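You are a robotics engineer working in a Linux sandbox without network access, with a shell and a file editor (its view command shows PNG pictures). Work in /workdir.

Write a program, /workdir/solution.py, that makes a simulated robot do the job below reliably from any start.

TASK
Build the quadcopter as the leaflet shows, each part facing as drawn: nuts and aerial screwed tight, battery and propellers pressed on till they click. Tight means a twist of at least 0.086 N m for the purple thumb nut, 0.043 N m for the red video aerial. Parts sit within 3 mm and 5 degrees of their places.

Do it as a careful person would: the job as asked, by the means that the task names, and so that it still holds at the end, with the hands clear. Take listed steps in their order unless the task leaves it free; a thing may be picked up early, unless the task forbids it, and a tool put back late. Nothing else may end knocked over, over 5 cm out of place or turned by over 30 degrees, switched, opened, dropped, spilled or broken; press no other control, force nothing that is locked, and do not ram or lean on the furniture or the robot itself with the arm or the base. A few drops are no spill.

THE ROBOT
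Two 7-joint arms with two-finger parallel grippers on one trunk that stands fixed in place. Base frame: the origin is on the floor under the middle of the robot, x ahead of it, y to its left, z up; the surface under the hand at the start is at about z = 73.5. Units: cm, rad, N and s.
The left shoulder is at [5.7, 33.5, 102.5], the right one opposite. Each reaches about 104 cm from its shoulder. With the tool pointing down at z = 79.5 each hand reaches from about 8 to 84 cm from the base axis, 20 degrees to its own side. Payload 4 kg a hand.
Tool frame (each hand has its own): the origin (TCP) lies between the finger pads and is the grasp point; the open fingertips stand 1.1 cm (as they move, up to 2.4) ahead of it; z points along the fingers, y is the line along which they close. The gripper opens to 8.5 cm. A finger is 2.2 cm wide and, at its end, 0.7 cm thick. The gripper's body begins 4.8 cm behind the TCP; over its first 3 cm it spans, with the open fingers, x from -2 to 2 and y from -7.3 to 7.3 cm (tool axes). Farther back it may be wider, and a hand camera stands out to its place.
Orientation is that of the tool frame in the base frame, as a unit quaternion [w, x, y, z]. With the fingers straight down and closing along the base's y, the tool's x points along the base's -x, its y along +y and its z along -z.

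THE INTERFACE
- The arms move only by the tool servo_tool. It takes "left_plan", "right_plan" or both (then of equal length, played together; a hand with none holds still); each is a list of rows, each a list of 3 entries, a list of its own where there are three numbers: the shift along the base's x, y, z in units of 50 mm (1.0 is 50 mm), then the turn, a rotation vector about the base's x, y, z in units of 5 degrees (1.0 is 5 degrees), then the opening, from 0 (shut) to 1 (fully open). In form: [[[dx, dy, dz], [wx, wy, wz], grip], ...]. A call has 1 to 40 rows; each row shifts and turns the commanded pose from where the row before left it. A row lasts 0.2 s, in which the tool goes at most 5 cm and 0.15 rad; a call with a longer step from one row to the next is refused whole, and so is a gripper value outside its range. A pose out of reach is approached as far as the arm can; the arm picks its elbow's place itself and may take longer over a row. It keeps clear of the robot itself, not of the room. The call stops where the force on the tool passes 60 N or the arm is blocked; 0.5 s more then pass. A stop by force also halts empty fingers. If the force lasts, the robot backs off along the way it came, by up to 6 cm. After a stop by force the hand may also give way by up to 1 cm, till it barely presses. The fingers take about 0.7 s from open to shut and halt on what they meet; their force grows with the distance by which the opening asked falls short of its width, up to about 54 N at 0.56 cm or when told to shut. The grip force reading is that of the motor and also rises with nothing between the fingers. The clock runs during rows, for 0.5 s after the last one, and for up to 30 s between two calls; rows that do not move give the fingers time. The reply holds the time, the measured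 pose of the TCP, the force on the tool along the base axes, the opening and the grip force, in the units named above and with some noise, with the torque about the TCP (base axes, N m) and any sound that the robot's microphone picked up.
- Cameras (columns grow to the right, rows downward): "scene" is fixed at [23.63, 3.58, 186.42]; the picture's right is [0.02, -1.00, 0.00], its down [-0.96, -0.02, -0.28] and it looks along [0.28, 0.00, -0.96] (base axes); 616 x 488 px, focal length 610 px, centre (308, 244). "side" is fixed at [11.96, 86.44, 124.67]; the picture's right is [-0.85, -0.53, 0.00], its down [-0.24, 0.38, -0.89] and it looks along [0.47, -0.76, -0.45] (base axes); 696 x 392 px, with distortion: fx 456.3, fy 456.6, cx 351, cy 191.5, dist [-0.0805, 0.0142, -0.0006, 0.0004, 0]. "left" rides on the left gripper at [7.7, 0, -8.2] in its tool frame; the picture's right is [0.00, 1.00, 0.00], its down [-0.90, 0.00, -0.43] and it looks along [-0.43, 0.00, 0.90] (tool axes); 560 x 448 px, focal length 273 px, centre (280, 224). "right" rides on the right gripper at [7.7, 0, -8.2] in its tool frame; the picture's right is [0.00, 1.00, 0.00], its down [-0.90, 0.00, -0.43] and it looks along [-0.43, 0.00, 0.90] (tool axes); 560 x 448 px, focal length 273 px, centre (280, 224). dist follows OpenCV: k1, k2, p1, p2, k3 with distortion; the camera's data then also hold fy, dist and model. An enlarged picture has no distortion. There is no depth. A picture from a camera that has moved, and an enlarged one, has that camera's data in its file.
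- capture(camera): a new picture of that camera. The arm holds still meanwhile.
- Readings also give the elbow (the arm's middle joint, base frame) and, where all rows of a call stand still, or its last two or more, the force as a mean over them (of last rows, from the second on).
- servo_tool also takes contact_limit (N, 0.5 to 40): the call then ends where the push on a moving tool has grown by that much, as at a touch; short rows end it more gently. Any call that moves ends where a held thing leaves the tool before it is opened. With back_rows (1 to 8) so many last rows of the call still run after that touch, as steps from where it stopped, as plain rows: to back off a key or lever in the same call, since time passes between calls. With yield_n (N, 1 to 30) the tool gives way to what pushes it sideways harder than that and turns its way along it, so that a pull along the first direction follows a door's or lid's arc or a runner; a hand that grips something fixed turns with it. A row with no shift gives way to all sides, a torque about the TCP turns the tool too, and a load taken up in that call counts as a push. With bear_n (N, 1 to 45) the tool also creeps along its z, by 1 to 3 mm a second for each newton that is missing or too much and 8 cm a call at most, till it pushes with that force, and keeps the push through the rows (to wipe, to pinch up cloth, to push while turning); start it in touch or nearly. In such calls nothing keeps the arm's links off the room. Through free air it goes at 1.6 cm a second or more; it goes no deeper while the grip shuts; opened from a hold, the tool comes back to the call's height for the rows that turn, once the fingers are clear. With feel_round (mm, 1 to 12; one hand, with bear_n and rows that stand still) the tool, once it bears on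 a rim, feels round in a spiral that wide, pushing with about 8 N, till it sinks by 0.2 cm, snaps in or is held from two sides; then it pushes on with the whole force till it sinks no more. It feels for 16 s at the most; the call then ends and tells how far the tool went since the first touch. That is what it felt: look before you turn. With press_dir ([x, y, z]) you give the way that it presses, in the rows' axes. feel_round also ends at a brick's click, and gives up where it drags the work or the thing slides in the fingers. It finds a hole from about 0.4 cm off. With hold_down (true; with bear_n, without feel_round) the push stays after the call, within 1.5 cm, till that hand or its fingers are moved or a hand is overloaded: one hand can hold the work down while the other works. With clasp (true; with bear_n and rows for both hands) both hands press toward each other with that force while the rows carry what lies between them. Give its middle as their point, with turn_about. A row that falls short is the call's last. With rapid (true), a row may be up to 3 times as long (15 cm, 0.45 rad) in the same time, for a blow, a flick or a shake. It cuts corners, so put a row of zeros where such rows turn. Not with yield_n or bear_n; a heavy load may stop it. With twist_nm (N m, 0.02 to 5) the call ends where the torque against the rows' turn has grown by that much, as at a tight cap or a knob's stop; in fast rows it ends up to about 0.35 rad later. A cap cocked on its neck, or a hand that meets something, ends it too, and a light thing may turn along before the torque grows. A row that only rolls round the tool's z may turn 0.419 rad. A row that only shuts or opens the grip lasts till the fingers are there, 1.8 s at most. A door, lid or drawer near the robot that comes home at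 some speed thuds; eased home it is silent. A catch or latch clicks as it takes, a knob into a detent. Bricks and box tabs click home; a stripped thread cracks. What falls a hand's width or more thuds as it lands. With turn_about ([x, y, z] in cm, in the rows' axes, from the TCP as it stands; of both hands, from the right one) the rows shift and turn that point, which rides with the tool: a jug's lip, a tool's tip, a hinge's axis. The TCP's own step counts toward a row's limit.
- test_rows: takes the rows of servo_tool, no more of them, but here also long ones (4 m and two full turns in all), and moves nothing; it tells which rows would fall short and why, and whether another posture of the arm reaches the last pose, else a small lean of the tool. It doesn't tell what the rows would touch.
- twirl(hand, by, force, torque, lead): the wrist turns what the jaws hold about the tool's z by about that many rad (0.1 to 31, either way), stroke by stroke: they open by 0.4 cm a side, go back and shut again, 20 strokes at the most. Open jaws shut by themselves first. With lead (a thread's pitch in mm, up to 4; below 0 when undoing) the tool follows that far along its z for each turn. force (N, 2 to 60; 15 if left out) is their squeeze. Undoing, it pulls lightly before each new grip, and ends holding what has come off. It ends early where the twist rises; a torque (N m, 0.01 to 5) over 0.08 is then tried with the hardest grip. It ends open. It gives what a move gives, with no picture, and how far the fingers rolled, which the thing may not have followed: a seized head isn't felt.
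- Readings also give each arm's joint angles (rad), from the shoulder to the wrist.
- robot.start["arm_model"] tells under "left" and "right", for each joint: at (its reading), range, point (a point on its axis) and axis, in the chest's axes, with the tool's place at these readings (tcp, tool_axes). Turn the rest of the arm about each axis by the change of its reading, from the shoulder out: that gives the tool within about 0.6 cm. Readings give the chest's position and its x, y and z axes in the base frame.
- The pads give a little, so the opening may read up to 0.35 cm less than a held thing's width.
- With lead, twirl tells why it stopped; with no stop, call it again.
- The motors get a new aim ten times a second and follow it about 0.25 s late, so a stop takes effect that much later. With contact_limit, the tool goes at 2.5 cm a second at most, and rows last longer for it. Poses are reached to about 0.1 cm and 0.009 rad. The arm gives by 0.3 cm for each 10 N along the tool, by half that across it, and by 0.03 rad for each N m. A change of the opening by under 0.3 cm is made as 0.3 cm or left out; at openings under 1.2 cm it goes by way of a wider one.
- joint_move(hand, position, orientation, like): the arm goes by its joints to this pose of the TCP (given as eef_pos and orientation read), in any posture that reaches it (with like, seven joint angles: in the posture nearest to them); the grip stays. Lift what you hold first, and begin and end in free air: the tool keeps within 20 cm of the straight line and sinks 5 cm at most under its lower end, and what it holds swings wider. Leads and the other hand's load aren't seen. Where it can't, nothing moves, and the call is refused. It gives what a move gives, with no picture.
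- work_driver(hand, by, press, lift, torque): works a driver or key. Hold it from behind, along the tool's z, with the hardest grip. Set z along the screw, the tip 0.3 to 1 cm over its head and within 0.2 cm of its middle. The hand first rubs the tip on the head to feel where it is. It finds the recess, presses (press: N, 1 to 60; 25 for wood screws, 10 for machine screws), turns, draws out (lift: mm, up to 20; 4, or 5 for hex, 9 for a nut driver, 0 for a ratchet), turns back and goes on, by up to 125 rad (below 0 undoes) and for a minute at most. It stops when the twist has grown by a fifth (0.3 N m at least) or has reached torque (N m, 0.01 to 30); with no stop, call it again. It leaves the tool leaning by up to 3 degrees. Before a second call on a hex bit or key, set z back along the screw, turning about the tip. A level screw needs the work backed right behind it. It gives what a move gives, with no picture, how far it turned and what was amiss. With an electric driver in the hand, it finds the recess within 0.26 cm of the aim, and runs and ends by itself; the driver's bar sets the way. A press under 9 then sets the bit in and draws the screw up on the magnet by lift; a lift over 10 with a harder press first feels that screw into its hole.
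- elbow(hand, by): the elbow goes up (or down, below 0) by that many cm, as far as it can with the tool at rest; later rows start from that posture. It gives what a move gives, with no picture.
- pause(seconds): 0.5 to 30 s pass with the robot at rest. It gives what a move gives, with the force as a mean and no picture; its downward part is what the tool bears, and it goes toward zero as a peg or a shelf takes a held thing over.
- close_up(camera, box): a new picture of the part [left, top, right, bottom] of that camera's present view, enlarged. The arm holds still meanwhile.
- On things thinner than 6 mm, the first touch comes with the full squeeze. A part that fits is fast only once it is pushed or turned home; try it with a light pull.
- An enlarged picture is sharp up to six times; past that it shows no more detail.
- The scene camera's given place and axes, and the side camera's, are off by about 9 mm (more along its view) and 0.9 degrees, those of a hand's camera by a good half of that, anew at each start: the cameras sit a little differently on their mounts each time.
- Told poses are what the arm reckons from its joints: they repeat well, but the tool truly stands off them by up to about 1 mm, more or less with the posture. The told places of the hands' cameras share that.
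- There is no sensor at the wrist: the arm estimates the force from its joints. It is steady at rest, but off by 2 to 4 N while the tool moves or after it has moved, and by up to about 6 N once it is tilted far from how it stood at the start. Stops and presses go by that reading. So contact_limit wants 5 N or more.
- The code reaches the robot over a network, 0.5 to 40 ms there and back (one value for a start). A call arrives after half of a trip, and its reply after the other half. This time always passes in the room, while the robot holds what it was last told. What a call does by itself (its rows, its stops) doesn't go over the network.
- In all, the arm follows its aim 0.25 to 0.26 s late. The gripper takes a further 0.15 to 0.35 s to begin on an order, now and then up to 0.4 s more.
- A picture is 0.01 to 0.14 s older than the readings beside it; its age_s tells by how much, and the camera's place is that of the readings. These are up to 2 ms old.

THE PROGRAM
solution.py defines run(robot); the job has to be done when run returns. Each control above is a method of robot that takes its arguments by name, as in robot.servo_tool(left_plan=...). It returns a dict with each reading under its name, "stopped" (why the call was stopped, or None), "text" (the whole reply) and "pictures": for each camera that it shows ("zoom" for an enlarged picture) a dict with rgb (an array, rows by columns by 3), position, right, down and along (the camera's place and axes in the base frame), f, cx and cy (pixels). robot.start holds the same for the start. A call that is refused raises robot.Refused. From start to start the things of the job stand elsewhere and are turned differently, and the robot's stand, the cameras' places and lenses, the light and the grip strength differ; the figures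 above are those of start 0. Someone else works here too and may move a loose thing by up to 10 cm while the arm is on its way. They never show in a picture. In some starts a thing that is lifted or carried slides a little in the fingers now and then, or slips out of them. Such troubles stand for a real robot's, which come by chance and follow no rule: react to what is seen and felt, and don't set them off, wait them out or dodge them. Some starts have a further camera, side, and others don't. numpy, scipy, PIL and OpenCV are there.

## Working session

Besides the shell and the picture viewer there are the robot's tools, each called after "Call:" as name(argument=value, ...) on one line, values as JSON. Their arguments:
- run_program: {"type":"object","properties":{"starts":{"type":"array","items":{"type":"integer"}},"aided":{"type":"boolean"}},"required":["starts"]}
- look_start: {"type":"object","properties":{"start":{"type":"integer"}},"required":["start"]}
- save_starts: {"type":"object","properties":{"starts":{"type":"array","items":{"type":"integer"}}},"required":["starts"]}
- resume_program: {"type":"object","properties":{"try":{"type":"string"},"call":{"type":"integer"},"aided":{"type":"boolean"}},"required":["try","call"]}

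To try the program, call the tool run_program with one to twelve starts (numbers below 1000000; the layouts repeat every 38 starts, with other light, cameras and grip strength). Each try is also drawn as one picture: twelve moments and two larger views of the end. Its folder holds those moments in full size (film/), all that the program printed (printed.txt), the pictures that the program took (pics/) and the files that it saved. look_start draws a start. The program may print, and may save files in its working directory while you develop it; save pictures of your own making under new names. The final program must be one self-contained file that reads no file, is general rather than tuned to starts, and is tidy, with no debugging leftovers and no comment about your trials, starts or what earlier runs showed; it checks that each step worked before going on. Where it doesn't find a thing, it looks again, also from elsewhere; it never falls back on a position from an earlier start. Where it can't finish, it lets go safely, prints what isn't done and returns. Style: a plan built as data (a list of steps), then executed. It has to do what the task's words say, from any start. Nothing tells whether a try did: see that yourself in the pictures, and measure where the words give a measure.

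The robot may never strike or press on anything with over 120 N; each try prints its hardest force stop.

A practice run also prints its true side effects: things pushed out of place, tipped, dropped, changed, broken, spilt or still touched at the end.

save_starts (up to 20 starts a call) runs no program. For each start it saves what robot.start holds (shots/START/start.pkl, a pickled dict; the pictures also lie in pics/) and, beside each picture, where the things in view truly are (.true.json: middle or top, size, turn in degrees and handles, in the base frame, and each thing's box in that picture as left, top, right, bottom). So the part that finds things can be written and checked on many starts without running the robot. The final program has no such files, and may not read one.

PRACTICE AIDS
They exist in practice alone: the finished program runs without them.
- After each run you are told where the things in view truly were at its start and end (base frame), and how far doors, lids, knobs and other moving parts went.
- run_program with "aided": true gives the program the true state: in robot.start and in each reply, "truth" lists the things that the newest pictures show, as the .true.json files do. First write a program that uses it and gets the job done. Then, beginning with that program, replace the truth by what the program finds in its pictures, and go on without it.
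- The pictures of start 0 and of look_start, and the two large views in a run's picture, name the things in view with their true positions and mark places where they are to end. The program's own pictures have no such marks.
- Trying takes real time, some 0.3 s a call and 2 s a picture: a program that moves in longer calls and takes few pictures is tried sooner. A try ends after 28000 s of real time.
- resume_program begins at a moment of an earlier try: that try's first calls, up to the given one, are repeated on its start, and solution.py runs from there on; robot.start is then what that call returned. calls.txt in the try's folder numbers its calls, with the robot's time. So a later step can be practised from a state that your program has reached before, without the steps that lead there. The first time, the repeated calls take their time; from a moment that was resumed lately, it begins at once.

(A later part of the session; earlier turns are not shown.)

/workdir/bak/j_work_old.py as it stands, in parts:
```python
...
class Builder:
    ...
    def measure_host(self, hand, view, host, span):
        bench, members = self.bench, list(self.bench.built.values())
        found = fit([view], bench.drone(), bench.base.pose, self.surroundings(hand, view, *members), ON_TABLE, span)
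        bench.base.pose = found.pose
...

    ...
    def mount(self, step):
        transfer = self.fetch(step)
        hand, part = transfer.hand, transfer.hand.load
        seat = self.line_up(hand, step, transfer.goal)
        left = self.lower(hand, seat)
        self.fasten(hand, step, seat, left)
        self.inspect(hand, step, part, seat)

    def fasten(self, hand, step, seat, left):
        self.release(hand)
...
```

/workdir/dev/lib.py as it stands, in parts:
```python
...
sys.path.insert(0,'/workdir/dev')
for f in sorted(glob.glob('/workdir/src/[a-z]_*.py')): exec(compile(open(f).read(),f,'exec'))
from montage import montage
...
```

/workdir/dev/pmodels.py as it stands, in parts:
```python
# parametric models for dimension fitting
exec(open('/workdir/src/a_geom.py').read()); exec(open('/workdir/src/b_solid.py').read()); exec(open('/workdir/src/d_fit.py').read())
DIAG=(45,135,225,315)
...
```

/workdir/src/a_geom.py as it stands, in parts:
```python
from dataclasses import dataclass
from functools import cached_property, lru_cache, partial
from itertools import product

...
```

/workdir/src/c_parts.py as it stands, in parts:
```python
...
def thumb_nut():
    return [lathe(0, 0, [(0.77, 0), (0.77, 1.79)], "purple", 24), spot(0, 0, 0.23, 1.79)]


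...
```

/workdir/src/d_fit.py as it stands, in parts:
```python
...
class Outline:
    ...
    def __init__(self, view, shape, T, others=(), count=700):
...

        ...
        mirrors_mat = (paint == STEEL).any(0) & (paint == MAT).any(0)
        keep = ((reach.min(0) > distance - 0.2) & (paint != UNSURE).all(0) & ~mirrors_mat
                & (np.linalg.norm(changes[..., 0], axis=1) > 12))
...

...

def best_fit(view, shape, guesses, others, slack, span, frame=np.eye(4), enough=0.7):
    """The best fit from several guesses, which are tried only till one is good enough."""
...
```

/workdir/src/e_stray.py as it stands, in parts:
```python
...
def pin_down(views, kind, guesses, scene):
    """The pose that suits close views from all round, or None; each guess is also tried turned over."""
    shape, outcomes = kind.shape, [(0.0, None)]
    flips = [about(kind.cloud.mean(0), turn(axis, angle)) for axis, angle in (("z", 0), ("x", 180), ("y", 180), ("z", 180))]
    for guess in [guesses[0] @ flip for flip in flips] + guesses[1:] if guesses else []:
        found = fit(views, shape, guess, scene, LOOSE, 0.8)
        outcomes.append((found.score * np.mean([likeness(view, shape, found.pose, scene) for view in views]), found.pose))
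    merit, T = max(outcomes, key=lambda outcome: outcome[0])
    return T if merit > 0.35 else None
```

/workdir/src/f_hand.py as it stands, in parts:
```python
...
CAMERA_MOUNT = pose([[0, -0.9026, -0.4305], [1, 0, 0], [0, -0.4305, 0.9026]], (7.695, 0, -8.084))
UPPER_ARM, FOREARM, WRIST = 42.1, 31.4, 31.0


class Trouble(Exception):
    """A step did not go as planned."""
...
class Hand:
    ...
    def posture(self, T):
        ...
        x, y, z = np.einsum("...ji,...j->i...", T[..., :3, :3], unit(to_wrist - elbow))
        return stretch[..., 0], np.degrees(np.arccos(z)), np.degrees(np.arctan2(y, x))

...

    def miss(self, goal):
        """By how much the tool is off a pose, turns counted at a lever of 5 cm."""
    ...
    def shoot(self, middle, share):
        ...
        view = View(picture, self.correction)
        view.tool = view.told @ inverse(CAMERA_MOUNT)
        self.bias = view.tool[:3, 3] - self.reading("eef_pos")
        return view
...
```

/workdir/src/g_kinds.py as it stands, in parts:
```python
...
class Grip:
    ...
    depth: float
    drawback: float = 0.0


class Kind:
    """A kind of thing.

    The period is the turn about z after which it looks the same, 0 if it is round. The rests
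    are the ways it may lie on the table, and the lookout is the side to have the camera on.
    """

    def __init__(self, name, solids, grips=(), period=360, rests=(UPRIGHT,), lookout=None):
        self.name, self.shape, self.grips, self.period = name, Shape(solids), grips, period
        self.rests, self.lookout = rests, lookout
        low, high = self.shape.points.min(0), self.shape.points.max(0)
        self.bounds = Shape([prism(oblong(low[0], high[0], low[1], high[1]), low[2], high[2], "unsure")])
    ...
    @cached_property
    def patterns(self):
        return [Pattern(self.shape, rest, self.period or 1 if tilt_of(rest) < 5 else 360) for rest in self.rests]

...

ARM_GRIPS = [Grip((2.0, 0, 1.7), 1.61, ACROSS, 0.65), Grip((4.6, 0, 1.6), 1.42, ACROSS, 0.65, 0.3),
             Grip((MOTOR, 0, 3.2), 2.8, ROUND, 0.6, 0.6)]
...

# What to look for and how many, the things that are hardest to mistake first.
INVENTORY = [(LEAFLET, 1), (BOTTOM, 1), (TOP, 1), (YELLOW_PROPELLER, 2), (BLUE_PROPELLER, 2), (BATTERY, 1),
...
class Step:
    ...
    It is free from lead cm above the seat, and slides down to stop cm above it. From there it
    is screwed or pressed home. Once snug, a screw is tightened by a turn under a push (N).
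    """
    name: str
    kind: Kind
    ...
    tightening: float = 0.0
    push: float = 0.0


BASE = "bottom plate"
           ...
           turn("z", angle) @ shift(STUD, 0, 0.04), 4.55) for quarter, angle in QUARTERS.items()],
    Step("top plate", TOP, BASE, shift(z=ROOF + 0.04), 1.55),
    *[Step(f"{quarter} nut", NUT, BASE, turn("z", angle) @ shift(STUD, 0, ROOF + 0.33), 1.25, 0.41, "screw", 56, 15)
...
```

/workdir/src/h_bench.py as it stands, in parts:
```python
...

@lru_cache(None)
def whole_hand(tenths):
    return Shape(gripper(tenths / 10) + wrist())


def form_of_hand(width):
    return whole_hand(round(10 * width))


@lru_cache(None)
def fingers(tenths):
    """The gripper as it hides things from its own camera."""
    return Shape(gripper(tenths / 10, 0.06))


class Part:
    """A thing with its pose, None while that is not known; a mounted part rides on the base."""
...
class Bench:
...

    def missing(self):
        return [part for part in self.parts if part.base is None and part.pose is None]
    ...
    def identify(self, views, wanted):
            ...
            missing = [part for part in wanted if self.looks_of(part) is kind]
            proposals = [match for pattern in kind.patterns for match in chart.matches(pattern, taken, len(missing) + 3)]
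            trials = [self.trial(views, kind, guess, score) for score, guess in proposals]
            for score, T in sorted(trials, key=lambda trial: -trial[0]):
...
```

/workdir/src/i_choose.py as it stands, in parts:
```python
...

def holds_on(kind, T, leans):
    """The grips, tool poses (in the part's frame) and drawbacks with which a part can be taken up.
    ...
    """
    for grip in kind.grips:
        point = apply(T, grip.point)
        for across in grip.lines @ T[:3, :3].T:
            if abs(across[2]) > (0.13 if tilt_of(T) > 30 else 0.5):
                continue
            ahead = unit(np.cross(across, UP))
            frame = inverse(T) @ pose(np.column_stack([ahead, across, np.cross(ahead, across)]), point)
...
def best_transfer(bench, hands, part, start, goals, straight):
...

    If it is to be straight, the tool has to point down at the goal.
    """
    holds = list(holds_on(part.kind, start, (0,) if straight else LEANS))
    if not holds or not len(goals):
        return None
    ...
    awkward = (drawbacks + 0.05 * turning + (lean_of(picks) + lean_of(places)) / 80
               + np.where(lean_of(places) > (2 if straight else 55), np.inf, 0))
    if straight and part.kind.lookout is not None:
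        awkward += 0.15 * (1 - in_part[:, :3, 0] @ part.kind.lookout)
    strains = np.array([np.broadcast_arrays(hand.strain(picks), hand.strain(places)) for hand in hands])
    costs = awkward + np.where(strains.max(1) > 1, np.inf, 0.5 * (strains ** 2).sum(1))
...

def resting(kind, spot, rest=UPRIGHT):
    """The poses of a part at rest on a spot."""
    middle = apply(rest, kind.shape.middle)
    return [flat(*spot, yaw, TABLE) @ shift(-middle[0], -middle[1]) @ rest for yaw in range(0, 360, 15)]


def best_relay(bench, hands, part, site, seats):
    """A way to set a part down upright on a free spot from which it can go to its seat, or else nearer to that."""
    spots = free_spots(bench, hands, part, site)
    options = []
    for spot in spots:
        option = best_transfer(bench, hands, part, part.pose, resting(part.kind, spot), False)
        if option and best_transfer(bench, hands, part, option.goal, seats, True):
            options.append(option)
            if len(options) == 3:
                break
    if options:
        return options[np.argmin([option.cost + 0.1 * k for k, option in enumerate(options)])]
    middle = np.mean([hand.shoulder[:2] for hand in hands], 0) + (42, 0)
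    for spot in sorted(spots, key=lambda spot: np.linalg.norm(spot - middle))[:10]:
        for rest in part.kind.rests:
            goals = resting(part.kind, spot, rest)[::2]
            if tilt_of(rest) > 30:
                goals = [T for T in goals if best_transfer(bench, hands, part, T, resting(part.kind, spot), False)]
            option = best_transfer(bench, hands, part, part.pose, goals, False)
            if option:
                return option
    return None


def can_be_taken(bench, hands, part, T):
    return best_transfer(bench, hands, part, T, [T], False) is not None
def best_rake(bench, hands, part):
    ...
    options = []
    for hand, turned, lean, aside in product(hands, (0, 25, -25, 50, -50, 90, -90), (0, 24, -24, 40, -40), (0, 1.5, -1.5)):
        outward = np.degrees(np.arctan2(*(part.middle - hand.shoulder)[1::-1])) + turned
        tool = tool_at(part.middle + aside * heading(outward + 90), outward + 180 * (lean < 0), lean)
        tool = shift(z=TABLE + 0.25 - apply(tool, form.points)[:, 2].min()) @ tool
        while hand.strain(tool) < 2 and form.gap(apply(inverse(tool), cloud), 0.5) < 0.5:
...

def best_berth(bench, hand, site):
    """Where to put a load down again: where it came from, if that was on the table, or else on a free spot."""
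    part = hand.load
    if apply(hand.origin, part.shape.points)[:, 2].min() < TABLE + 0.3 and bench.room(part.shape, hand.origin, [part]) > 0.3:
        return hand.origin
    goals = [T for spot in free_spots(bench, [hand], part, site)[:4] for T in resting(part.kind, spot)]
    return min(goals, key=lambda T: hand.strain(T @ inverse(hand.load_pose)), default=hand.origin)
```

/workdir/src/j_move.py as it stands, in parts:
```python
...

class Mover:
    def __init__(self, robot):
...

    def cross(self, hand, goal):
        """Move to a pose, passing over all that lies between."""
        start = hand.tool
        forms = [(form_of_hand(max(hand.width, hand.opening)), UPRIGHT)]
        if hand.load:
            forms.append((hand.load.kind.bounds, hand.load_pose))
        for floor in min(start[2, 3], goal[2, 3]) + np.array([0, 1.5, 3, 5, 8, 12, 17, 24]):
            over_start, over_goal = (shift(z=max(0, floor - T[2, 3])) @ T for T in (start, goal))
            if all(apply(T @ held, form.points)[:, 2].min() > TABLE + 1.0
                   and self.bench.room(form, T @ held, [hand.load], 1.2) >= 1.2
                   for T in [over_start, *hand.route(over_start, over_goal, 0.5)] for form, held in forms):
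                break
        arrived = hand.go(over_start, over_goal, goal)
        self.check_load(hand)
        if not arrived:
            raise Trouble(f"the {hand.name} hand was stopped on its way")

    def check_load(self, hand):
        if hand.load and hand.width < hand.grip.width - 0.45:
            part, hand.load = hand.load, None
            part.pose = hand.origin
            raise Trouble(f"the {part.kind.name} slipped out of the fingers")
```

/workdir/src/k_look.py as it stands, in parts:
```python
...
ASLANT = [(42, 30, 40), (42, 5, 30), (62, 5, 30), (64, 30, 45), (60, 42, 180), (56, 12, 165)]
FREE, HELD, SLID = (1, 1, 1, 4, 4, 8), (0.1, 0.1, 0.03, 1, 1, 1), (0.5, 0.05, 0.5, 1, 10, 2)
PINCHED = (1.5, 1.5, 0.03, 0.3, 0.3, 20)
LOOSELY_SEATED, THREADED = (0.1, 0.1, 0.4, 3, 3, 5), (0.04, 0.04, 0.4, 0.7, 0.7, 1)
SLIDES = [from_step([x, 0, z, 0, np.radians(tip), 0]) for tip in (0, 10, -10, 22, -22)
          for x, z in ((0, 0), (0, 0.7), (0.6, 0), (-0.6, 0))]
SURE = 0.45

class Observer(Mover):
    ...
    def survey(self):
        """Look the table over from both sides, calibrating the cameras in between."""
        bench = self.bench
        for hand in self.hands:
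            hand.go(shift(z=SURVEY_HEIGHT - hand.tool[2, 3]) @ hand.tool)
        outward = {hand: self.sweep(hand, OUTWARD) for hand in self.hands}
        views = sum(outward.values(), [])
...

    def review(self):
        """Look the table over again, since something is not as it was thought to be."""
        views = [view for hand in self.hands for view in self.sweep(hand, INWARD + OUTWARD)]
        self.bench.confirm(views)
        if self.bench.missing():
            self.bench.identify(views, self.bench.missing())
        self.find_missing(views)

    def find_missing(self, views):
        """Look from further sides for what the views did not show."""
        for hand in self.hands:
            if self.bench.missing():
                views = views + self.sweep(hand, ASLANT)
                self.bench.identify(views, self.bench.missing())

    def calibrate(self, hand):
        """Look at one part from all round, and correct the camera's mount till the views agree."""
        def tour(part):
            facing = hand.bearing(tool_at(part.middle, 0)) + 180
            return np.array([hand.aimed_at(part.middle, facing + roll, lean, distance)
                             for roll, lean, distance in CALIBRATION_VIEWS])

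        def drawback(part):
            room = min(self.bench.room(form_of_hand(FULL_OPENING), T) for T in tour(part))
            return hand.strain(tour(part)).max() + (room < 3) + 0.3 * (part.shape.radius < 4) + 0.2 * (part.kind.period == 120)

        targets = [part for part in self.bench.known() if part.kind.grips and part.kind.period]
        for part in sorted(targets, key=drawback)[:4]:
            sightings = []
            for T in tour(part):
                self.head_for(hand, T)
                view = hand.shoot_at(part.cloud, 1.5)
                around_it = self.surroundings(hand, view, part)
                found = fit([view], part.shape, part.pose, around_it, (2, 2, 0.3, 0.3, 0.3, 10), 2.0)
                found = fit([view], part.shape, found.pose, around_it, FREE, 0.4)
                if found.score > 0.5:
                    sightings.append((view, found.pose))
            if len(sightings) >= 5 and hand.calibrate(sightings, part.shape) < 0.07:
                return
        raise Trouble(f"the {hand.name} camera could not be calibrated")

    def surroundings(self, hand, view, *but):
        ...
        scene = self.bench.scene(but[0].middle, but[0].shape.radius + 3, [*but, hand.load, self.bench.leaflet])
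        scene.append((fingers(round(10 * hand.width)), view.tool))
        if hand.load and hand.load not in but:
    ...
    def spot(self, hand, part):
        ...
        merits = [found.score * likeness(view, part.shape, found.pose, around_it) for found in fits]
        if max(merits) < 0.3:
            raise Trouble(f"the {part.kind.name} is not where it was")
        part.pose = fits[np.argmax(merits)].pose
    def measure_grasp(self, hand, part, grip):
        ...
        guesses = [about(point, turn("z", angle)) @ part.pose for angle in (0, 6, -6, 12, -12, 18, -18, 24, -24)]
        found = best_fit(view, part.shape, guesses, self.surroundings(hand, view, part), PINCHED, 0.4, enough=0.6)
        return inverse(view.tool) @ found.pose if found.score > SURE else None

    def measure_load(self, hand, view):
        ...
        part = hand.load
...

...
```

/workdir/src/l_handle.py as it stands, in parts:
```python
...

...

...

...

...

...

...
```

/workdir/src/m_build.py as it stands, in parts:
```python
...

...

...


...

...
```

View /workdir/dev/m.png

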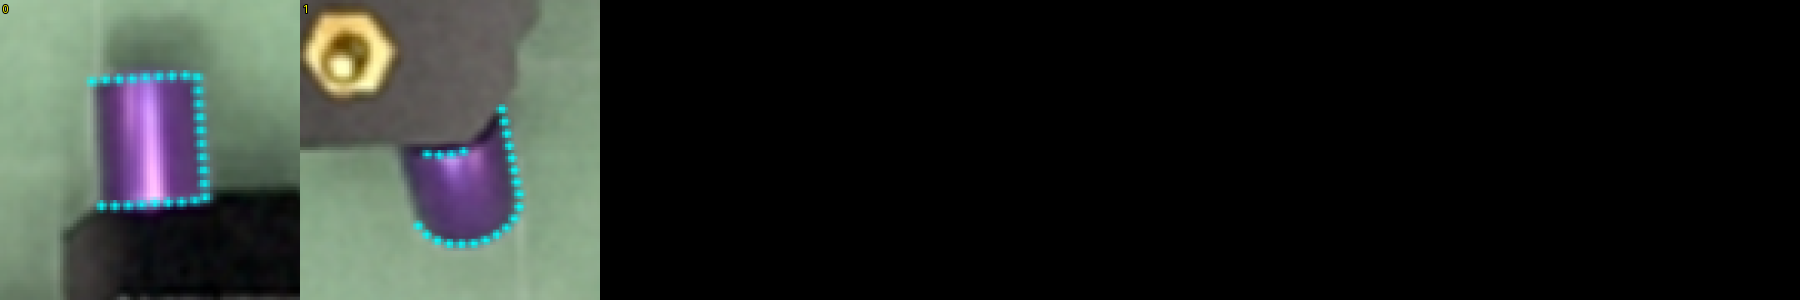

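```bash
cd /workdir; python3 - <<'E'
def sub(f,*pairs):
    p='/workdir/src/'+f; s=open(p).read()
    for a,b in pairs:
        assert s.count(a)==1,(f,a,s.count(a))
        s=s.replace(a,b)
    open(p,'w').write(s)
def between(f,a,b,new):
    p='/workdir/src/'+f; s=open(p).read()
    i=s.index(a); j=s.index(b,i) if b else len(s)
    open(p,'w').write(s[:i]+new+s[j:])
open('/workdir/dev/ed.py','w').write('''def sub(f,*pairs):
    p='/workdir/src/'+f; s=open(p).read()
    for a,b in pairs:
        assert s.count(a)==1,(f,a,s.count(a))
        s=s.replace(a,b)
    open(p,'w').write(s)
def between(f,a,b,new):
    p='/workdir/src/'+f; s=open(p).read()
    i=s.index(a); j=s.index(b,i) if b else len(s)
    open(p,'w').write(s[:i]+new+s[j:])
''')
sub('a_geom.py',("from dataclasses import dataclass","from dataclasses import dataclass, replace"))
sub('d_fit.py',("distance - 0.2)","distance - 0.35)"),("enough=0.7):","enough=0.68):"))
sub('c_parts.py',('''24), spot(0, 0, 0.23, 1.79)]''','''24), spot(0, 0, 0.23, 1.79), spot(0, 0, 0.23, -0.004)]'''))
sub('e_stray.py',("""        outcomes.append((found.score * np.mean([likeness(view, shape, found.pose, scene) for view in views]), found.pose))
""","""        alike = np.mean([likeness(view, shape, found.pose, scene) for view in views])
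        outcomes.append((found.score * alike * (1 - tilt_of(found.pose) / 5000), found.pose))
"""),("""    for guess in [guesses[0] @ flip for flip in flips] + guesses[1:] if guesses else []:""","""    for guess in [guesses[0] @ flip for flip in flips] + guesses[1:]:"""),
("""or None; each guess is also tried turned over.""","""or None; the first guess is also tried turned over."""),
("""    return T if merit > 0.35 else None
""","""    if merit < 0.35:
        return None
    upright_on_table = tilt_of(T) < 4 and abs(T[2, 3] - TABLE) < 0.25
    return flat(*T[:2, 3], yaw_of(T), TABLE) if upright_on_table else T
"""))
sub('f_hand.py',("np.degrees(np.arccos(z))","np.degrees(np.arccos(np.clip(z, -1, 1)))"),
("""UPPER_ARM, FOREARM, WRIST = 42.1, 31.4, 31.0
""","""UPPER_ARM, FOREARM, WRIST = 42.1, 31.4, 31.0
EASY_POSTURE = [-0.2, 0.5, -0.8, 1.3, 0.3, 1.4, 2.5]
"""),
("""    def miss(self, goal):""","""    def unwind(self, height):
        \"\"\"Rise to a height, and there bring the joints into the posture that has the most reach.\"\"\"
        self.go(shift(z=height - self.tool[2, 3]) @ self.tool)
        self.parked = False
        with suppress(self.robot.Refused):
            self.send("joint_move", hand=self.name, position=[45, 32 * self.side, height],
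                      orientation=[0, 0, 1, 0], like=EASY_POSTURE)

    def miss(self, goal):"""),
("""        view.tool = view.told @ inverse(CAMERA_MOUNT)
""","""        view.tool, view.fingers = view.told @ inverse(CAMERA_MOUNT), fingers(round(10 * self.width))
"""),
("""class Trouble(Exception):""","""@lru_cache(None)
def whole_hand(tenths):
    return Shape(gripper(tenths / 10) + wrist())


def form_of_hand(width):
    return whole_hand(round(10 * width))


@lru_cache(None)
def fingers(tenths):
    \"\"\"The gripper as it hides things from its own camera.\"\"\"
    return Shape(gripper(tenths / 10, 0.06))


class Trouble(Exception):"""))
sub('a_geom.py',("from dataclasses","from contextlib import suppress\nfrom dataclasses"))
between('h_bench.py',"@lru_cache(None)\ndef whole_hand","class Part:","")
sub('g_kinds.py',("""    The period is the turn about z after which it looks the same, 0 if it is round. The rests
    are the ways it may lie on the table, and the lookout is the side to have the camera on.
""","""    The period is the turn about z after which it looks the same, 0 if it is round.
    The rest is the way it lies on the table, unless it has fallen.
"""),("rests=(UPRIGHT,), lookout=None):","rest=UPRIGHT):"),
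("""        self.name, self.shape, self.grips, self.period = name, Shape(solids), grips, period
        self.rests, self.lookout = rests, lookout
""","""        self.name, self.shape, self.grips, self.period, self.rest = name, Shape(solids), grips, period, rest
"""),("""    def patterns(self):
        return [Pattern(self.shape, rest, self.period or 1 if tilt_of(rest) < 5 else 360) for rest in self.rests]""",
"""    def pattern(self):
        return Pattern(self.shape, self.rest, self.period or 1 if tilt_of(self.rest) < 5 else 360)"""),
("""    drawback: float = 0.0
""","""    drawback: float = 0.0

    def turned(self, angle):
        T = turn("z", angle)
        return replace(self, point=apply(T, self.point), lines=list(apply(T, self.lines)))

    def level_lines(self, T):
        \"\"\"The lines that lie most nearly level when the part has this pose.\"\"\"
        slopes = abs(np.array(self.lines) @ T[2, :3])
        return [line for line, slope in zip(self.lines, slopes) if slope < min(0.6, slopes.min() + 0.12)]
"""),
("""    is screwed or pressed home. Once snug, a screw is tightened by a turn under a push (N).
""","""    is screwed or pressed home. Once snug, a screw is tightened by a turn under a push (N).
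    A part that catches on the way down is given a shove (N).
"""),("""    push: float = 0.0
""","""    push: float = 0.0
    shove: float = 15.0
"""),("shift(z=ROOF + 0.04), 1.55),","shift(z=ROOF + 0.04), 1.55, shove=28),"))
between('g_kinds.py',"ARM_GRIPS =","# What to look for",'''def end_grips(z):
    return [Grip((x, 0, z), 4.2, ACROSS, 0.4, 1.5) for x in (-5.9, 6.1)]


# The first grip of each kind is the usual one; those with a great drawback are for parts that have fallen.
ARM_GRIPS = [Grip((2.0, 0, 1.7), 1.61, ACROSS, 0.65), Grip((4.6, 0, 1.6), 1.42, ACROSS, 0.65, 0.3),
             Grip((MOTOR, 0, 3.2), 2.8, ROUND, 0.6, 0.6), Grip((0, 0, 3.5), 1.61, ALONG, 0.6, 1.5)]
PROPELLER_GRIPS = [Grip((0, 0, 1.3), 1.42, ROUND, 0.5),
                   *[Grip((3.1, 0, 0.35), 1.48, ACROSS, 0.8, 3.0).turned(angle) for angle in (0, 120, 240)]]
BOARD_GRIPS = [Grip((0, 0, 0.8), 3.9, ACROSS, 0.5), Grip((0, 0, 0.45), 3.9, ACROSS, 0.5, 1.5)]

LEAFLET = Kind("leaflet", leaflet())
BOTTOM = Kind("bottom plate", bottom_plate(), [Grip((0, 0, 0.65), 6.6, ACROSS, 0.4), *end_grips(0.65)])
TOP = Kind("top plate", top_plate(),
           [Grip((0, 0, 0.9), 4.22, ACROSS, 0.42), Grip((0, 0, 0.8), 7.92, ALONG, 0.35, 1.0), *end_grips(0.14)])
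YELLOW_PROPELLER = Kind("yellow propeller", propeller("yellow", 1), PROPELLER_GRIPS, 120)
BLUE_PROPELLER = Kind("blue propeller", propeller("blue", -1), PROPELLER_GRIPS, 120)
BATTERY = Kind("battery", battery(), [Grip((0, 0, 2.1), 3.51, ACROSS, 0.75), Grip((0, 0, 2.1), 7.22, ALONG, 0.8, 0.6),
                                      Grip((0, 0, 1.5), 3.51, ACROSS, 0.6, 1.5), Grip((0, 0, 1.5), 2.97, ENDWISE, 0.6, 1.5)])
RED_ARM = Kind("red arm", motor_arm("red"), ARM_GRIPS)
WHITE_ARM = Kind("white arm", motor_arm("white"), ARM_GRIPS)
DRIVER = Kind("driver board", driver_board(), BOARD_GRIPS)
CONTROLLER = Kind("flight controller", controller(), [*BOARD_GRIPS, Grip((0, 0, 0.8), 3.9, ALONG, 0.5, 0.3)])
AERIAL = Kind("aerial", aerial(), [Grip((0, 0, 6.05), 1.79, ROUND, 0.8), Grip((0, 0, 3.6), 7.21, ENDWISE, 0.6, 0.8),
                                   Grip((0, 0, 0.9), 1.31, ROUND, 0.5, 1.5)], 0, shift(z=0.65) @ turn("y", 87.4))
STAND = Kind("stand", stand(), period=90)
CAMERA = Kind("camera", drone_camera(), [Grip((0, 0, 1.7), 2.4, ACROSS, 0.65), Grip((0, 0, 1.2), 2.4, ACROSS, 0.5, 1.5),
                                         Grip((0.6, 0, 1.6), 3.2, ALONG, 0.5, 1.5), Grip((0, 0, 1.22), 2.45, ENDWISE, 0.5, 1.5)])
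NUT = Kind("thumb nut", thumb_nut(), [Grip((0, 0, 1.45), 1.54, ROUND, 0.37), Grip((0, 0, 0.9), 1.54, ROUND, 0.4, 1.5),
                                      Grip((0, 0, 0.9), 1.79, ENDWISE, 0.4, 1.5)], 0)

''')
sub('h_bench.py',("""            proposals = [match for pattern in kind.patterns for match in chart.matches(pattern, taken, len(missing) + 3)]
""","""            proposals = chart.matches(kind.pattern, taken, len(missing) + 3)
"""),("""    def missing(self):""","""    def pieces_of(self, part):
        return list(self.built.values()) if part is self.base else [part]

    def missing(self):"""))

sub('i_choose.py',("""        for across in grip.lines @ T[:3, :3].T:
            if abs(across[2]) > (0.13 if tilt_of(T) > 30 else 0.5):
                continue
""","""        for across in (T[:3, :3] @ line for line in grip.level_lines(T)):
"""),
("""    for grip in kind.grips:
        point""","""    for grip in grips:
        point"""),("def holds_on(kind, T, leans):","def holds_on(grips, T, leans):"),
("""    If it is to be straight, the tool has to point down at the goal.
    \"\"\"
    holds = list(holds_on(part.kind, start, (0,) if straight else LEANS))
""","""    If it is to go straight onto the drone, the tool has to point down, best with its camera over the drone.
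    \"\"\"
    grips = [grip for grip in part.kind.grips if grip.drawback <= 1 or not straight]
    holds = list(holds_on(grips, start, (0,) if straight else LEANS))
"""),
("(2 if straight else 55)","(2 if straight else 62)"),
("""    if straight and part.kind.lookout is not None:
        awkward += 0.15 * (1 - in_part[:, :3, 0] @ part.kind.lookout)
""","""    inward = (bench.base.pose[:3, 3] - goals[0][:3, 3]) * (1, 1, 0)
    if straight and np.linalg.norm(inward) > 3:
        awkward += 0.02 * (np.linalg.norm(inward) - places[..., :3, 0] @ inward)
"""),
("""    middle = apply(rest, kind.shape.middle)
    return [flat(*spot, yaw, TABLE) @ shift(-middle[0], -middle[1]) @ rest for yaw in range(0, 360, 15)]
""","""    foot = np.r_[apply(rest, kind.shape.middle)[:2], apply(rest, kind.shape.points)[:, 2].min() * (tilt_of(rest) > 1)]
    return [flat(*spot, yaw, TABLE) @ shift(*-foot) @ rest for yaw in range(0, 360, 15)]


def tippings(part, tilt):
    \"\"\"The ways to tilt a part by so much from upright that, let go of on the table, it falls back.\"\"\"
    lines = {tuple(line.round(3)) for grip in part.kind.grips for line in grip.level_lines(part.pose) if line[2] == 0}
    for line in map(unit, sorted(lines)):
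        T = from_step(np.r_[0, 0, 0, np.radians(tilt) * line])
        points = apply(T, part.shape.points)
        overhang = apply(T, part.kind.cloud.mean(0)) - points[points[:, 2].argmin()]
        if np.cross(overhang, UP) @ line > 0.12:
            yield T
"""))
between('i_choose.py',"def best_relay(","def can_be_taken(",'''def best_relay(bench, hands, part, site, seats):
    """A way to set a part down upright on a free spot from which it can go to its seat, or else toward that."""
    def transfer(start, spot, rests=(UPRIGHT,)):
        return best_transfer(bench, hands, part, start, [T for rest in rests for T in resting(part.kind, spot, rest)], False)

    spots = free_spots(bench, hands, part, site)
    options = (transfer(part.pose, spot) for spot in spots)
    options = list(islice((way for way in options if way and best_transfer(bench, hands, part, way.goal, seats, True)), 3))
    if options:
        return options[np.argmin([option.cost + 0.1 * k for k, option in enumerate(options)])]
    middle = np.mean([hand.shoulder[:2] for hand in hands], 0) + (42, 0)
    spots = sorted(spots, key=lambda spot: np.linalg.norm(spot - middle))[:8]
    for tilt, spot in product([0, *range(10, int(tilt_of(part.pose)) - 50, 10)], spots):
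        option = transfer(part.pose, spot, tippings(part, tilt) if tilt else [UPRIGHT])
        if option:
            return option
    for spot in spots:
        goals = resting(part.kind, spot, pose(part.pose[:3, :3]))[::2]
        option = best_transfer(bench, hands, part, part.pose, [T for T in goals if transfer(T, spot)] or goals, False)
        if option:
            return option
    return None


''')
sub('a_geom.py',("from itertools import product","from itertools import islice, product"))
sub('i_choose.py',("""    for hand, turned, lean, aside in product(hands, (0, 25, -25, 50, -50, 90, -90), (0, 24, -24, 40, -40), (0, 1.5, -1.5)):""",
"""    for hand, turned, lean, aside in product(hands, np.arange(-180, 180, 22.5), (0, 24, -24, 40, -40), (0, 1.5, -1.5)):"""),
("""        tool = shift(z=TABLE + 0.25 - apply(""","""        tool = shift(z=max(TABLE, cloud[:, 2].min()) + 0.25 - apply("""))
between('i_choose.py',"def best_berth(",None,'''def best_berth(bench, hand, site):
    """Where to put a load down again: where it came from, if that was on the table, or else on a free spot."""
    part, origin = hand.load, hand.origin
    if apply(origin, part.shape.points)[:, 2].min() < TABLE + 0.3 and bench.room(part.shape, origin, [part]) > 0.3:
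        return origin
    goals = [resting(part.kind, spot, pose(origin[:3, :3]))[0] for spot in free_spots(bench, [hand], part, site)[:6]]
    return min(goals, key=lambda T: hand.strain(T @ inverse(hand.load_pose)), default=origin)


''')

between('j_move.py',"    def cross(",None,'''    def cross(self, hand, goal):
        """Move to a pose over all that lies between. A load is kept low, so that it can't fall far."""
        forms = [(form_of_hand(max(hand.width, hand.opening)), UPRIGHT)]
        route = [hand.tool, *hand.route(hand.tool, goal, 0.5)]
        if hand.load:
            forms.append((hand.load.kind.bounds, hand.load_pose))
            route = [shift(z=min(hand.tool[2, 3], goal[2, 3]) - T[2, 3]) @ T for T in route]

        def is_clear(T):
            return all(apply(T @ held, form.points)[:, 2].min() > TABLE + 1.0
                       and self.bench.room(form, T @ held, [hand.load], 1.2) >= 1.2 for form, held in forms)

        rises = [next((rise for rise in RISES if is_clear(shift(z=rise) @ T)), RISES[-1]) for T in route]
        heights = np.where(rises, [T[2, 3] + rise for T, rise in zip(route, rises)], 0)
        route = [shift(z=max(0, z - T[2, 3])) @ T for T, z in zip(route, ndimage.maximum_filter1d(heights, 7))]
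        arrived = hand.go(*route[:-1:2], route[-1], goal)
        self.check_load(hand)
        if not arrived:
            raise Trouble(f"the {hand.name} hand was stopped on its way")

    def check_load(self, hand):
        part = hand.load
        if part and hand.width < 0.3:
            part.ride_on(None)
            hand.load, part.pose = None, None
            raise Trouble(f"the {part.kind.name} slipped out of the fingers")
        if part and hand.width < hand.grip.width - 0.45:
            hand.grip = replace(hand.grip, width=hand.width)
            raise Trouble(f"the {part.kind.name} has shifted in the fingers")


''')
sub('j_move.py',("class Mover:","RISES = (0, 0.7, 1.5, 2.5, 3.5, 5, 6.5, 8, 12, 17, 24)\n\n\nclass Mover:"))

sub('k_look.py',("""(0.5, 0.05, 0.5, 1, 10, 2)""","""(0.3, 0.05, 0.5, 1, 8, 8)"""),
("""SLIDES = [from_step([x, 0, z, 0, np.radians(tip), 0]) for tip in (0, 10, -10, 22, -22)
          for x, z in ((0, 0), (0, 0.7), (0.6, 0), (-0.6, 0))]
SURE = 0.45""","""SLIDES = [UPRIGHT, shift(z=0.6), *(turn(axis, angle) for axis in "yz" for angle in (7, -7))]
SURE = 0.48"""),
("""        bench = self.bench
        for hand in self.hands:
            hand.go(shift(z=SURVEY_HEIGHT - hand.tool[2, 3]) @ hand.tool)
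""","""        for hand in self.hands:
            hand.unwind(SURVEY_HEIGHT)
"""),
("""        scene.append((fingers(round(10 * hand.width)), view.tool))""","""        scene.append((view.fingers, view.tool))"""),
("""        if max(merits) < 0.3:
""","""        if max(merits) < 0.4:
            part.pose = None
"""),
("PINCHED, 0.4, enough=0.6)","PINCHED, 0.4)"),("ON_TABLE, span, enough=0.6)","ON_TABLE, span)"))
between('k_look.py',"    def review(self):","    def calibrate(self, hand):",'''    def review(self):
        """Look the table over again, since something is not as it was thought to be."""
        views = []
        for hand in self.hands:
            self.park(self.hands[hand is self.hands[0]])
            hand.unwind(SURVEY_HEIGHT)
            views += self.sweep(hand, INWARD + OUTWARD)
        self.bench.confirm(views)
        self.seek(views)
        self.find_missing(views)

    def find_missing(self, views):
        """Look from further sides for what the views did not show."""
        for hand in self.hands:
            if self.bench.missing():
                views = views + self.sweep(hand, ASLANT)
                self.seek(views)

    def seek(self, views):
        """Seek what is missing, first as it usually lies and then any way up, and examine what turns up."""
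        bench = self.bench
        missing = bench.missing()
        if missing:
            bench.identify(views, missing)
        for part in (part for part in missing if part.kind.grips):
            if part.pose is not None:
                self.examine(part)
            if part.pose is None:
                for part.pose in rummage(views, bench.looks_of(part), bench.scene(UP, np.inf), bench.table)[:2]:
                    if self.examine(part):
                        break

    def examine(self, part):
        """Look at a part's place from all round to see just how it lies; whether it is there."""
        bench, kind = self.bench, self.bench.looks_of(part)
        middle, views = part.middle, []
        hand = min(self.hands, key=lambda hand: abs(np.linalg.norm((middle - hand.shoulder)[:2]) - 50))
        hand.opening = FULL_OPENING
        for roll in (-140, -70, 0, 70, 140):
            facing = hand.bearing(tool_at(middle, 0)) + 180 + roll
            for lean, distance in ((10, 23), (0, 26), (25, 30), (-15, 26), (30, 42), (0, 40)):
                T = hand.aimed_at(middle, facing, lean, distance)
                if hand.strain(T) < 0.9 and bench.room(form_of_hand(FULL_OPENING), T) > 2.5:
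                    self.head_for(hand, T)
                    views.append(hand.shoot_at([middle], kind.shape.radius + 2))
                    break
        scene = bench.scene(middle, kind.shape.radius + 12, bench.pieces_of(part))
        if views:
            part.pose = pin_down(views, kind, [*rummage(views, kind, scene, bench.table), part.pose], scene)
        return part.pose is not None

''')
between('k_look.py',"    def measure_load(","    def measure_drone(",'''    def measure_load(self, hand, view):
        """Measure how the load sits in the fingers. It may have turned a little, but not slid."""
        part = hand.load
        part.pose = view.tool @ hand.load_pose
        point = apply(hand.load_pose, hand.grip.point)
        around_it = self.surroundings(hand, view, part)
        found = fit([view], part.shape, part.pose, around_it, HELD, 0.3, view.tool)
        if found.score < 0.7 or apart(part.shape, part.pose, found.pose) > 0.12:
            guesses = [view.tool @ about(point, slide) @ hand.load_pose for slide in SLIDES]
            slid = best_fit(view, part.shape, guesses, around_it, SLID, 0.6, view.tool, max(0.75, found.score))
            found = slid if slid.score > found.score else found
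        load_pose = inverse(view.tool) @ found.pose
        if found.score < SURE or np.linalg.norm(apply(load_pose, hand.grip.point) - point) > 0.2:
            raise Trouble(f"the {part.kind.name} has slid in the fingers")
        part.pose, hand.load_pose = found.pose, load_pose

''')

sub('l_handle.py',("""            hand.go(tool @ shift(z=-5))
""","""            hand.go(tool @ shift(z=-5))
            if part.base is None:
                part.pose = None
"""),
("""        self.release(hand)
        part.pose = goal
        self.spot(hand, part)
""","""        self.release(hand)
        part.pose = goal
        if tilt_of(goal) < 5:
            return self.spot(hand, part)
        hand.slide(-6 * hand.tool[:3, 2])
        if not self.examine(part):
            raise Trouble(f"the {part.kind.name} is not where it was set down")
"""),
("""    def release(self, hand):
        if hand.load:
            hand.load.pose, hand.load = hand.tool @ hand.load_pose, None
            hand.set_opening(hand.grip.width + 0.7)
""","""    def release(self, hand, play=0.7):
        if hand.load:
            hand.load.pose, hand.load = hand.tool @ hand.load_pose, None
            hand.set_opening(hand.grip.width + play)
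"""),
("""            hand.slide(1.5 * UP)
            self.check_load(hand)
            goal = best_berth(self.bench, hand, self.site)
            self.head_for(hand, shift(z=1.5) @ goal @ inverse(hand.load_pose))
            self.lower(hand, goal, 6)
        if hand.load:
            self.release(hand)
        if hand.tool[2, 3] < TABLE + 18:
            hand.slide((TABLE + 18 - hand.tool[2, 3]) * UP)
""","""            hand.slide(1.5 * UP)
            self.check_load(hand)
            goal = best_berth(self.bench, hand, self.site)
            self.head_for(hand, shift(z=2.5) @ goal @ inverse(hand.load_pose))
            self.lower(hand, goal, 6)
            self.release(hand, 1.4)
        if hand.load:
            self.release(hand)
        for _ in range(3):
            if hand.tool[2, 3] < TABLE + 17:
                hand.slide((TABLE + 18 - hand.tool[2, 3]) * UP)
"""),
("""        bench = self.bench
        self.site = best_site(""","""        bench = self.bench
        if bench.base.pose is None:
            raise Trouble(f"the {BASE} was not found")
        self.site = best_site("""))

between('m_build.py',"    def insert(self):","    def line_up(",'''    def insert(self):
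        """Lower the load over its pins, trying again a little aside if it lands on top of them.

        Once it is on the pins it is not pulled back, as the drone might come with it.
        """
        hand, step = self.hand, self.step
        self.handler.travel(hand, shift(z=step.lead + 1.0) @ self.seat @ inverse(hand.load_pose))
        for nudge in NUDGES:
            goal = self.line_up(shift(*nudge))
            height = self.handler.lower(hand, goal)
            if height > step.stop + 0.25:
                height = self.handler.sink(hand, goal, step.shove)
            if height < max(step.stop + 0.25, step.lead - 0.4):
                self.part.pose = hand.tool @ hand.load_pose
                self.part.ride_on(self.handler.bench.base)
                return
            hand.slide((step.lead + 0.6 - height) * UP)
        raise Trouble(f"the {step.name} does not go down onto its seat")

''')
sub('l_handle.py',("""        hand.slide(-(self.height_over(hand, goal) + 1.0) * UP, 0.2, contact_limit=force)
""","""        return self.sink(hand, goal, force)

    def sink(self, hand, goal, force):
        hand.slide(-(self.height_over(hand, goal) + 0.6 + 0.05 * force) * UP, 0.2, contact_limit=force)
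"""))
sub('m_build.py',("slack, 0.4, enough=0.6)","slack, 0.4)"),
("""            part.ride_on(None)
            raise Trouble(f"the {step.name} is not on""","""            part.ride_on(None)
            part.pose = None
            raise Trouble(f"the {step.name} is not on"""),
("""        mounting = Mounting(self, step, self.fetch(step))
        mounting.hand.clicked = False
        mounting.insert()
        mounting.finish()
""","""        transfer = self.fetch(step)
        # Should this try fail, the next one is made with another hold.
        transfer.hand.shunned.append((transfer.goal @ transfer.hold, 0.6))
        transfer.hand.clicked = False
        mounting = Mounting(self, step, transfer)
        mounting.insert()
        mounting.finish()
"""),
("""        self.handler.bench.attach(step.name, self.part)
""","""        self.handler.bench.attach(step.name, self.part)
        hand.shunned.clear()
"""))
E
sed -i 's/kind.patterns/[kind.pattern]/; s/\.rests/.rest/' dev/t2.py dev/t3.py; dev/build.sh && OMP_NUM_THREADS=1 python3 dev/bench.py; cat dev/t3.py
```

```text
red arm            old [0.64, 0.71, 0.87] new [0.86, 0.89, 0.93] moved [0.0, 0.01, 0.03] wrong [0.14, 0.35, 0.5]
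flight controller  old [0.77, 0.82, 0.95] new [0.84, 0.91, 0.99] moved [0.01, 0.02, 0.07] wrong [0.15, 0.29, 0.38]
camera             old [0.35, 0.61, 0.85] new [0.73, 0.86, 0.97] moved [0.02, 0.06, 0.1] wrong [0.11, 0.31, 0.35]
bottom plate       old [0.63, 0.64, 0.7] new [0.66, 0.68, 0.74] moved [0.0, 0.01, 0.01] wrong [0.12, 0.18, 0.2]
driver board       old [0.57, 0.6, 0.76] new [0.76, 0.82, 0.94] moved [0.02, 0.03, 0.09] wrong [0.36, 0.5, 0.63]
drone              old [0.44, 0.57, 0.84] new [0.51, 0.7, 0.88] moved [0.01, 0.05, 0.09] wrong [0.19, 0.27, 0.39]
white arm          old [0.55, 0.7, 0.86] new [0.74, 0.89, 0.96] moved [0.0, 0.01, 0.03] wrong [0.19, 0.36, 0.46]
top plate          old [0.65, 0.69, 0.9] new [0.66, 0.77, 0.93] moved [0.0, 0.01, 0.01] wrong [0.12, 0.23, 0.38]
thumb nut          old [0.48, 0.64, 0.84] new [0.61, 0.69, 0.87] moved [0.02, 0.11, 0.12] wrong [0.14, 0.21, 0.32]
aerial             old [0.58, 0.67, 0.88] new [0.7, 0.77, 0.94] moved [0.01, 0.16, 0.24] wrong [0.08, 0.19, 0.64]
battery            old [0.42, 0.74, 0.88] new [0.53, 0.78, 0.87] moved [0.0, 0.04, 0.22] wrong [0.32, 0.44, 0.54]
propeller          old [0.76, 0.82, 0.92] new [0.28, 0.88, 0.93] moved [0.0, 0.08, 0.61] wrong [0.09, 0.15, 0.22]
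['025_start15:800 measure_grasp yellow propeller 0.28', '024_start0:821 measure_load blue propeller 0.37', '025_start7:653 measure_drone drone 0.51', '024_start0:627 measure_grasp battery 0.53', '025_start22:525 measure_drone drone 0.61', '025_start22:493 measure_drone drone 0.61', '024_start2:324 measure_load thumb nut 0.61', '024_start3:357 measure_load thumb nut 0.63']
['025_start15:800 measure_grasp yellow propeller 0.61', '024_start0:821 measure_load blue propeller 0.51', '025_start12:354 measure aerial 0.24', '024_start0:627 measure_grasp battery 0.22', '025_start19:451 measure_grasp aerial 0.17']
"""offline planner test on the true layouts (props placed at random)"""
exec(open('/workdir/dev/lib.py').read())
class R: pass
NAMES={'drone bottom plate':BOTTOM,'blue motor driver board':DRIVER,'purple flight controller':CONTROLLER,'small drone camera':CAMERA,'drone top plate':TOP,'red motor arm':RED_ARM,'white motor arm':WHITE_ARM,'purple thumb nut':NUT,'red video aerial':AERIAL,'grey flight battery':BATTERY,'yellow propeller':YELLOW_PROPELLER}
def world(s):
    r=R(); r.start=pickle.load(open(f'/workdir/shots/{s}/start.pkl','rb')); B=Builder(r); b=B.bench
    g=sorted(glob.glob(f'/workdir/runs/*_start{s}/state_5?.pkl'))
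    if g:
        st=pickle.load(open(g[-1],'rb')); b.table=st['table']
        for p,(T,on) in zip(b.parts,st['parts']): p.placed=T
    else:
        vs=[View(a['pic']) for a in pickle.load(open(f'/workdir/runs/011_start{s}/views.pkl','rb'))[:12]]
        b.table=Chart(vs).tabletop(); b.identify(vs,b.parts[:1]); b.identify(vs,b.parts[1:])
    return B
def say(tag,p,o): 
    return f" {tag}:{p.kind.name[:7]}"+(f"({o.hand.name[0]}{o.cost:.1f}"+(f",{lean_of(p.pose@o.hold):.0f}°" if lean_of(p.pose@o.hold)>3 else '')+")" if o else 'NONE')
def play(B,s):
    b=B.bench
    t=time.time(); site=B.site=best_site(b,B.hands); line=f"{s} plate {b.base.pose[:2,3].round()} site {site.round()}"
    goal=flat(*site,TABLE); moved=apart(BOTTOM.shape,goal,b.base.pose)>.5
    for p in b.loose():
        if in_the_way(site,p,p.pose) and (moved or p.kind not in EARLY):
            st=next(x for x in PLAN if x.kind is p.kind); o=best_relay(b,B.hands,p,site,[goal@place_in_drone(st)@turn('z',a) for a in p.kind.spins]); line+=say('CLEAR',p,o)
            if o: p.pose=o.goal
    if moved: line+=say('MOVE',b.base,best_transfer(b,B.hands,b.base,b.base.pose,[goal],False)); b.base.pose=goal
    for st in PLAN:
        for k in range(4):
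            parts=[p for p in b.loose() if p.kind is st.kind]
            os_=[(best_transfer(b,B.hands,p,p.pose,B.seats(st),True),p) for p in parts]; os_=[o for o in os_ if o[0]]
            if os_: break
            o=best_relay(b,B.hands,parts[0],site,B.seats(st)); line+=say('RELAY',parts[0],o)
            if not o: break
            parts[0].pose=o.goal
        if os_: o,p=min(os_,key=lambda o:o[0].cost); line+=f" {o.hand.name[0]}{o.cost:.1f}" if o.cost>.8 else ''; p.pose=o.goal
        else: p=parts[0]; p.pose=B.seats(st)[0]; line+=' FAIL'
        p.ride_on(b.base); b.built[st.name]=p
    print(line,round(time.time()-t),'s',flush=True)
if __name__=='__main__':
    for s in map(int,sys.argv[1:]): play(world(s),s)
```

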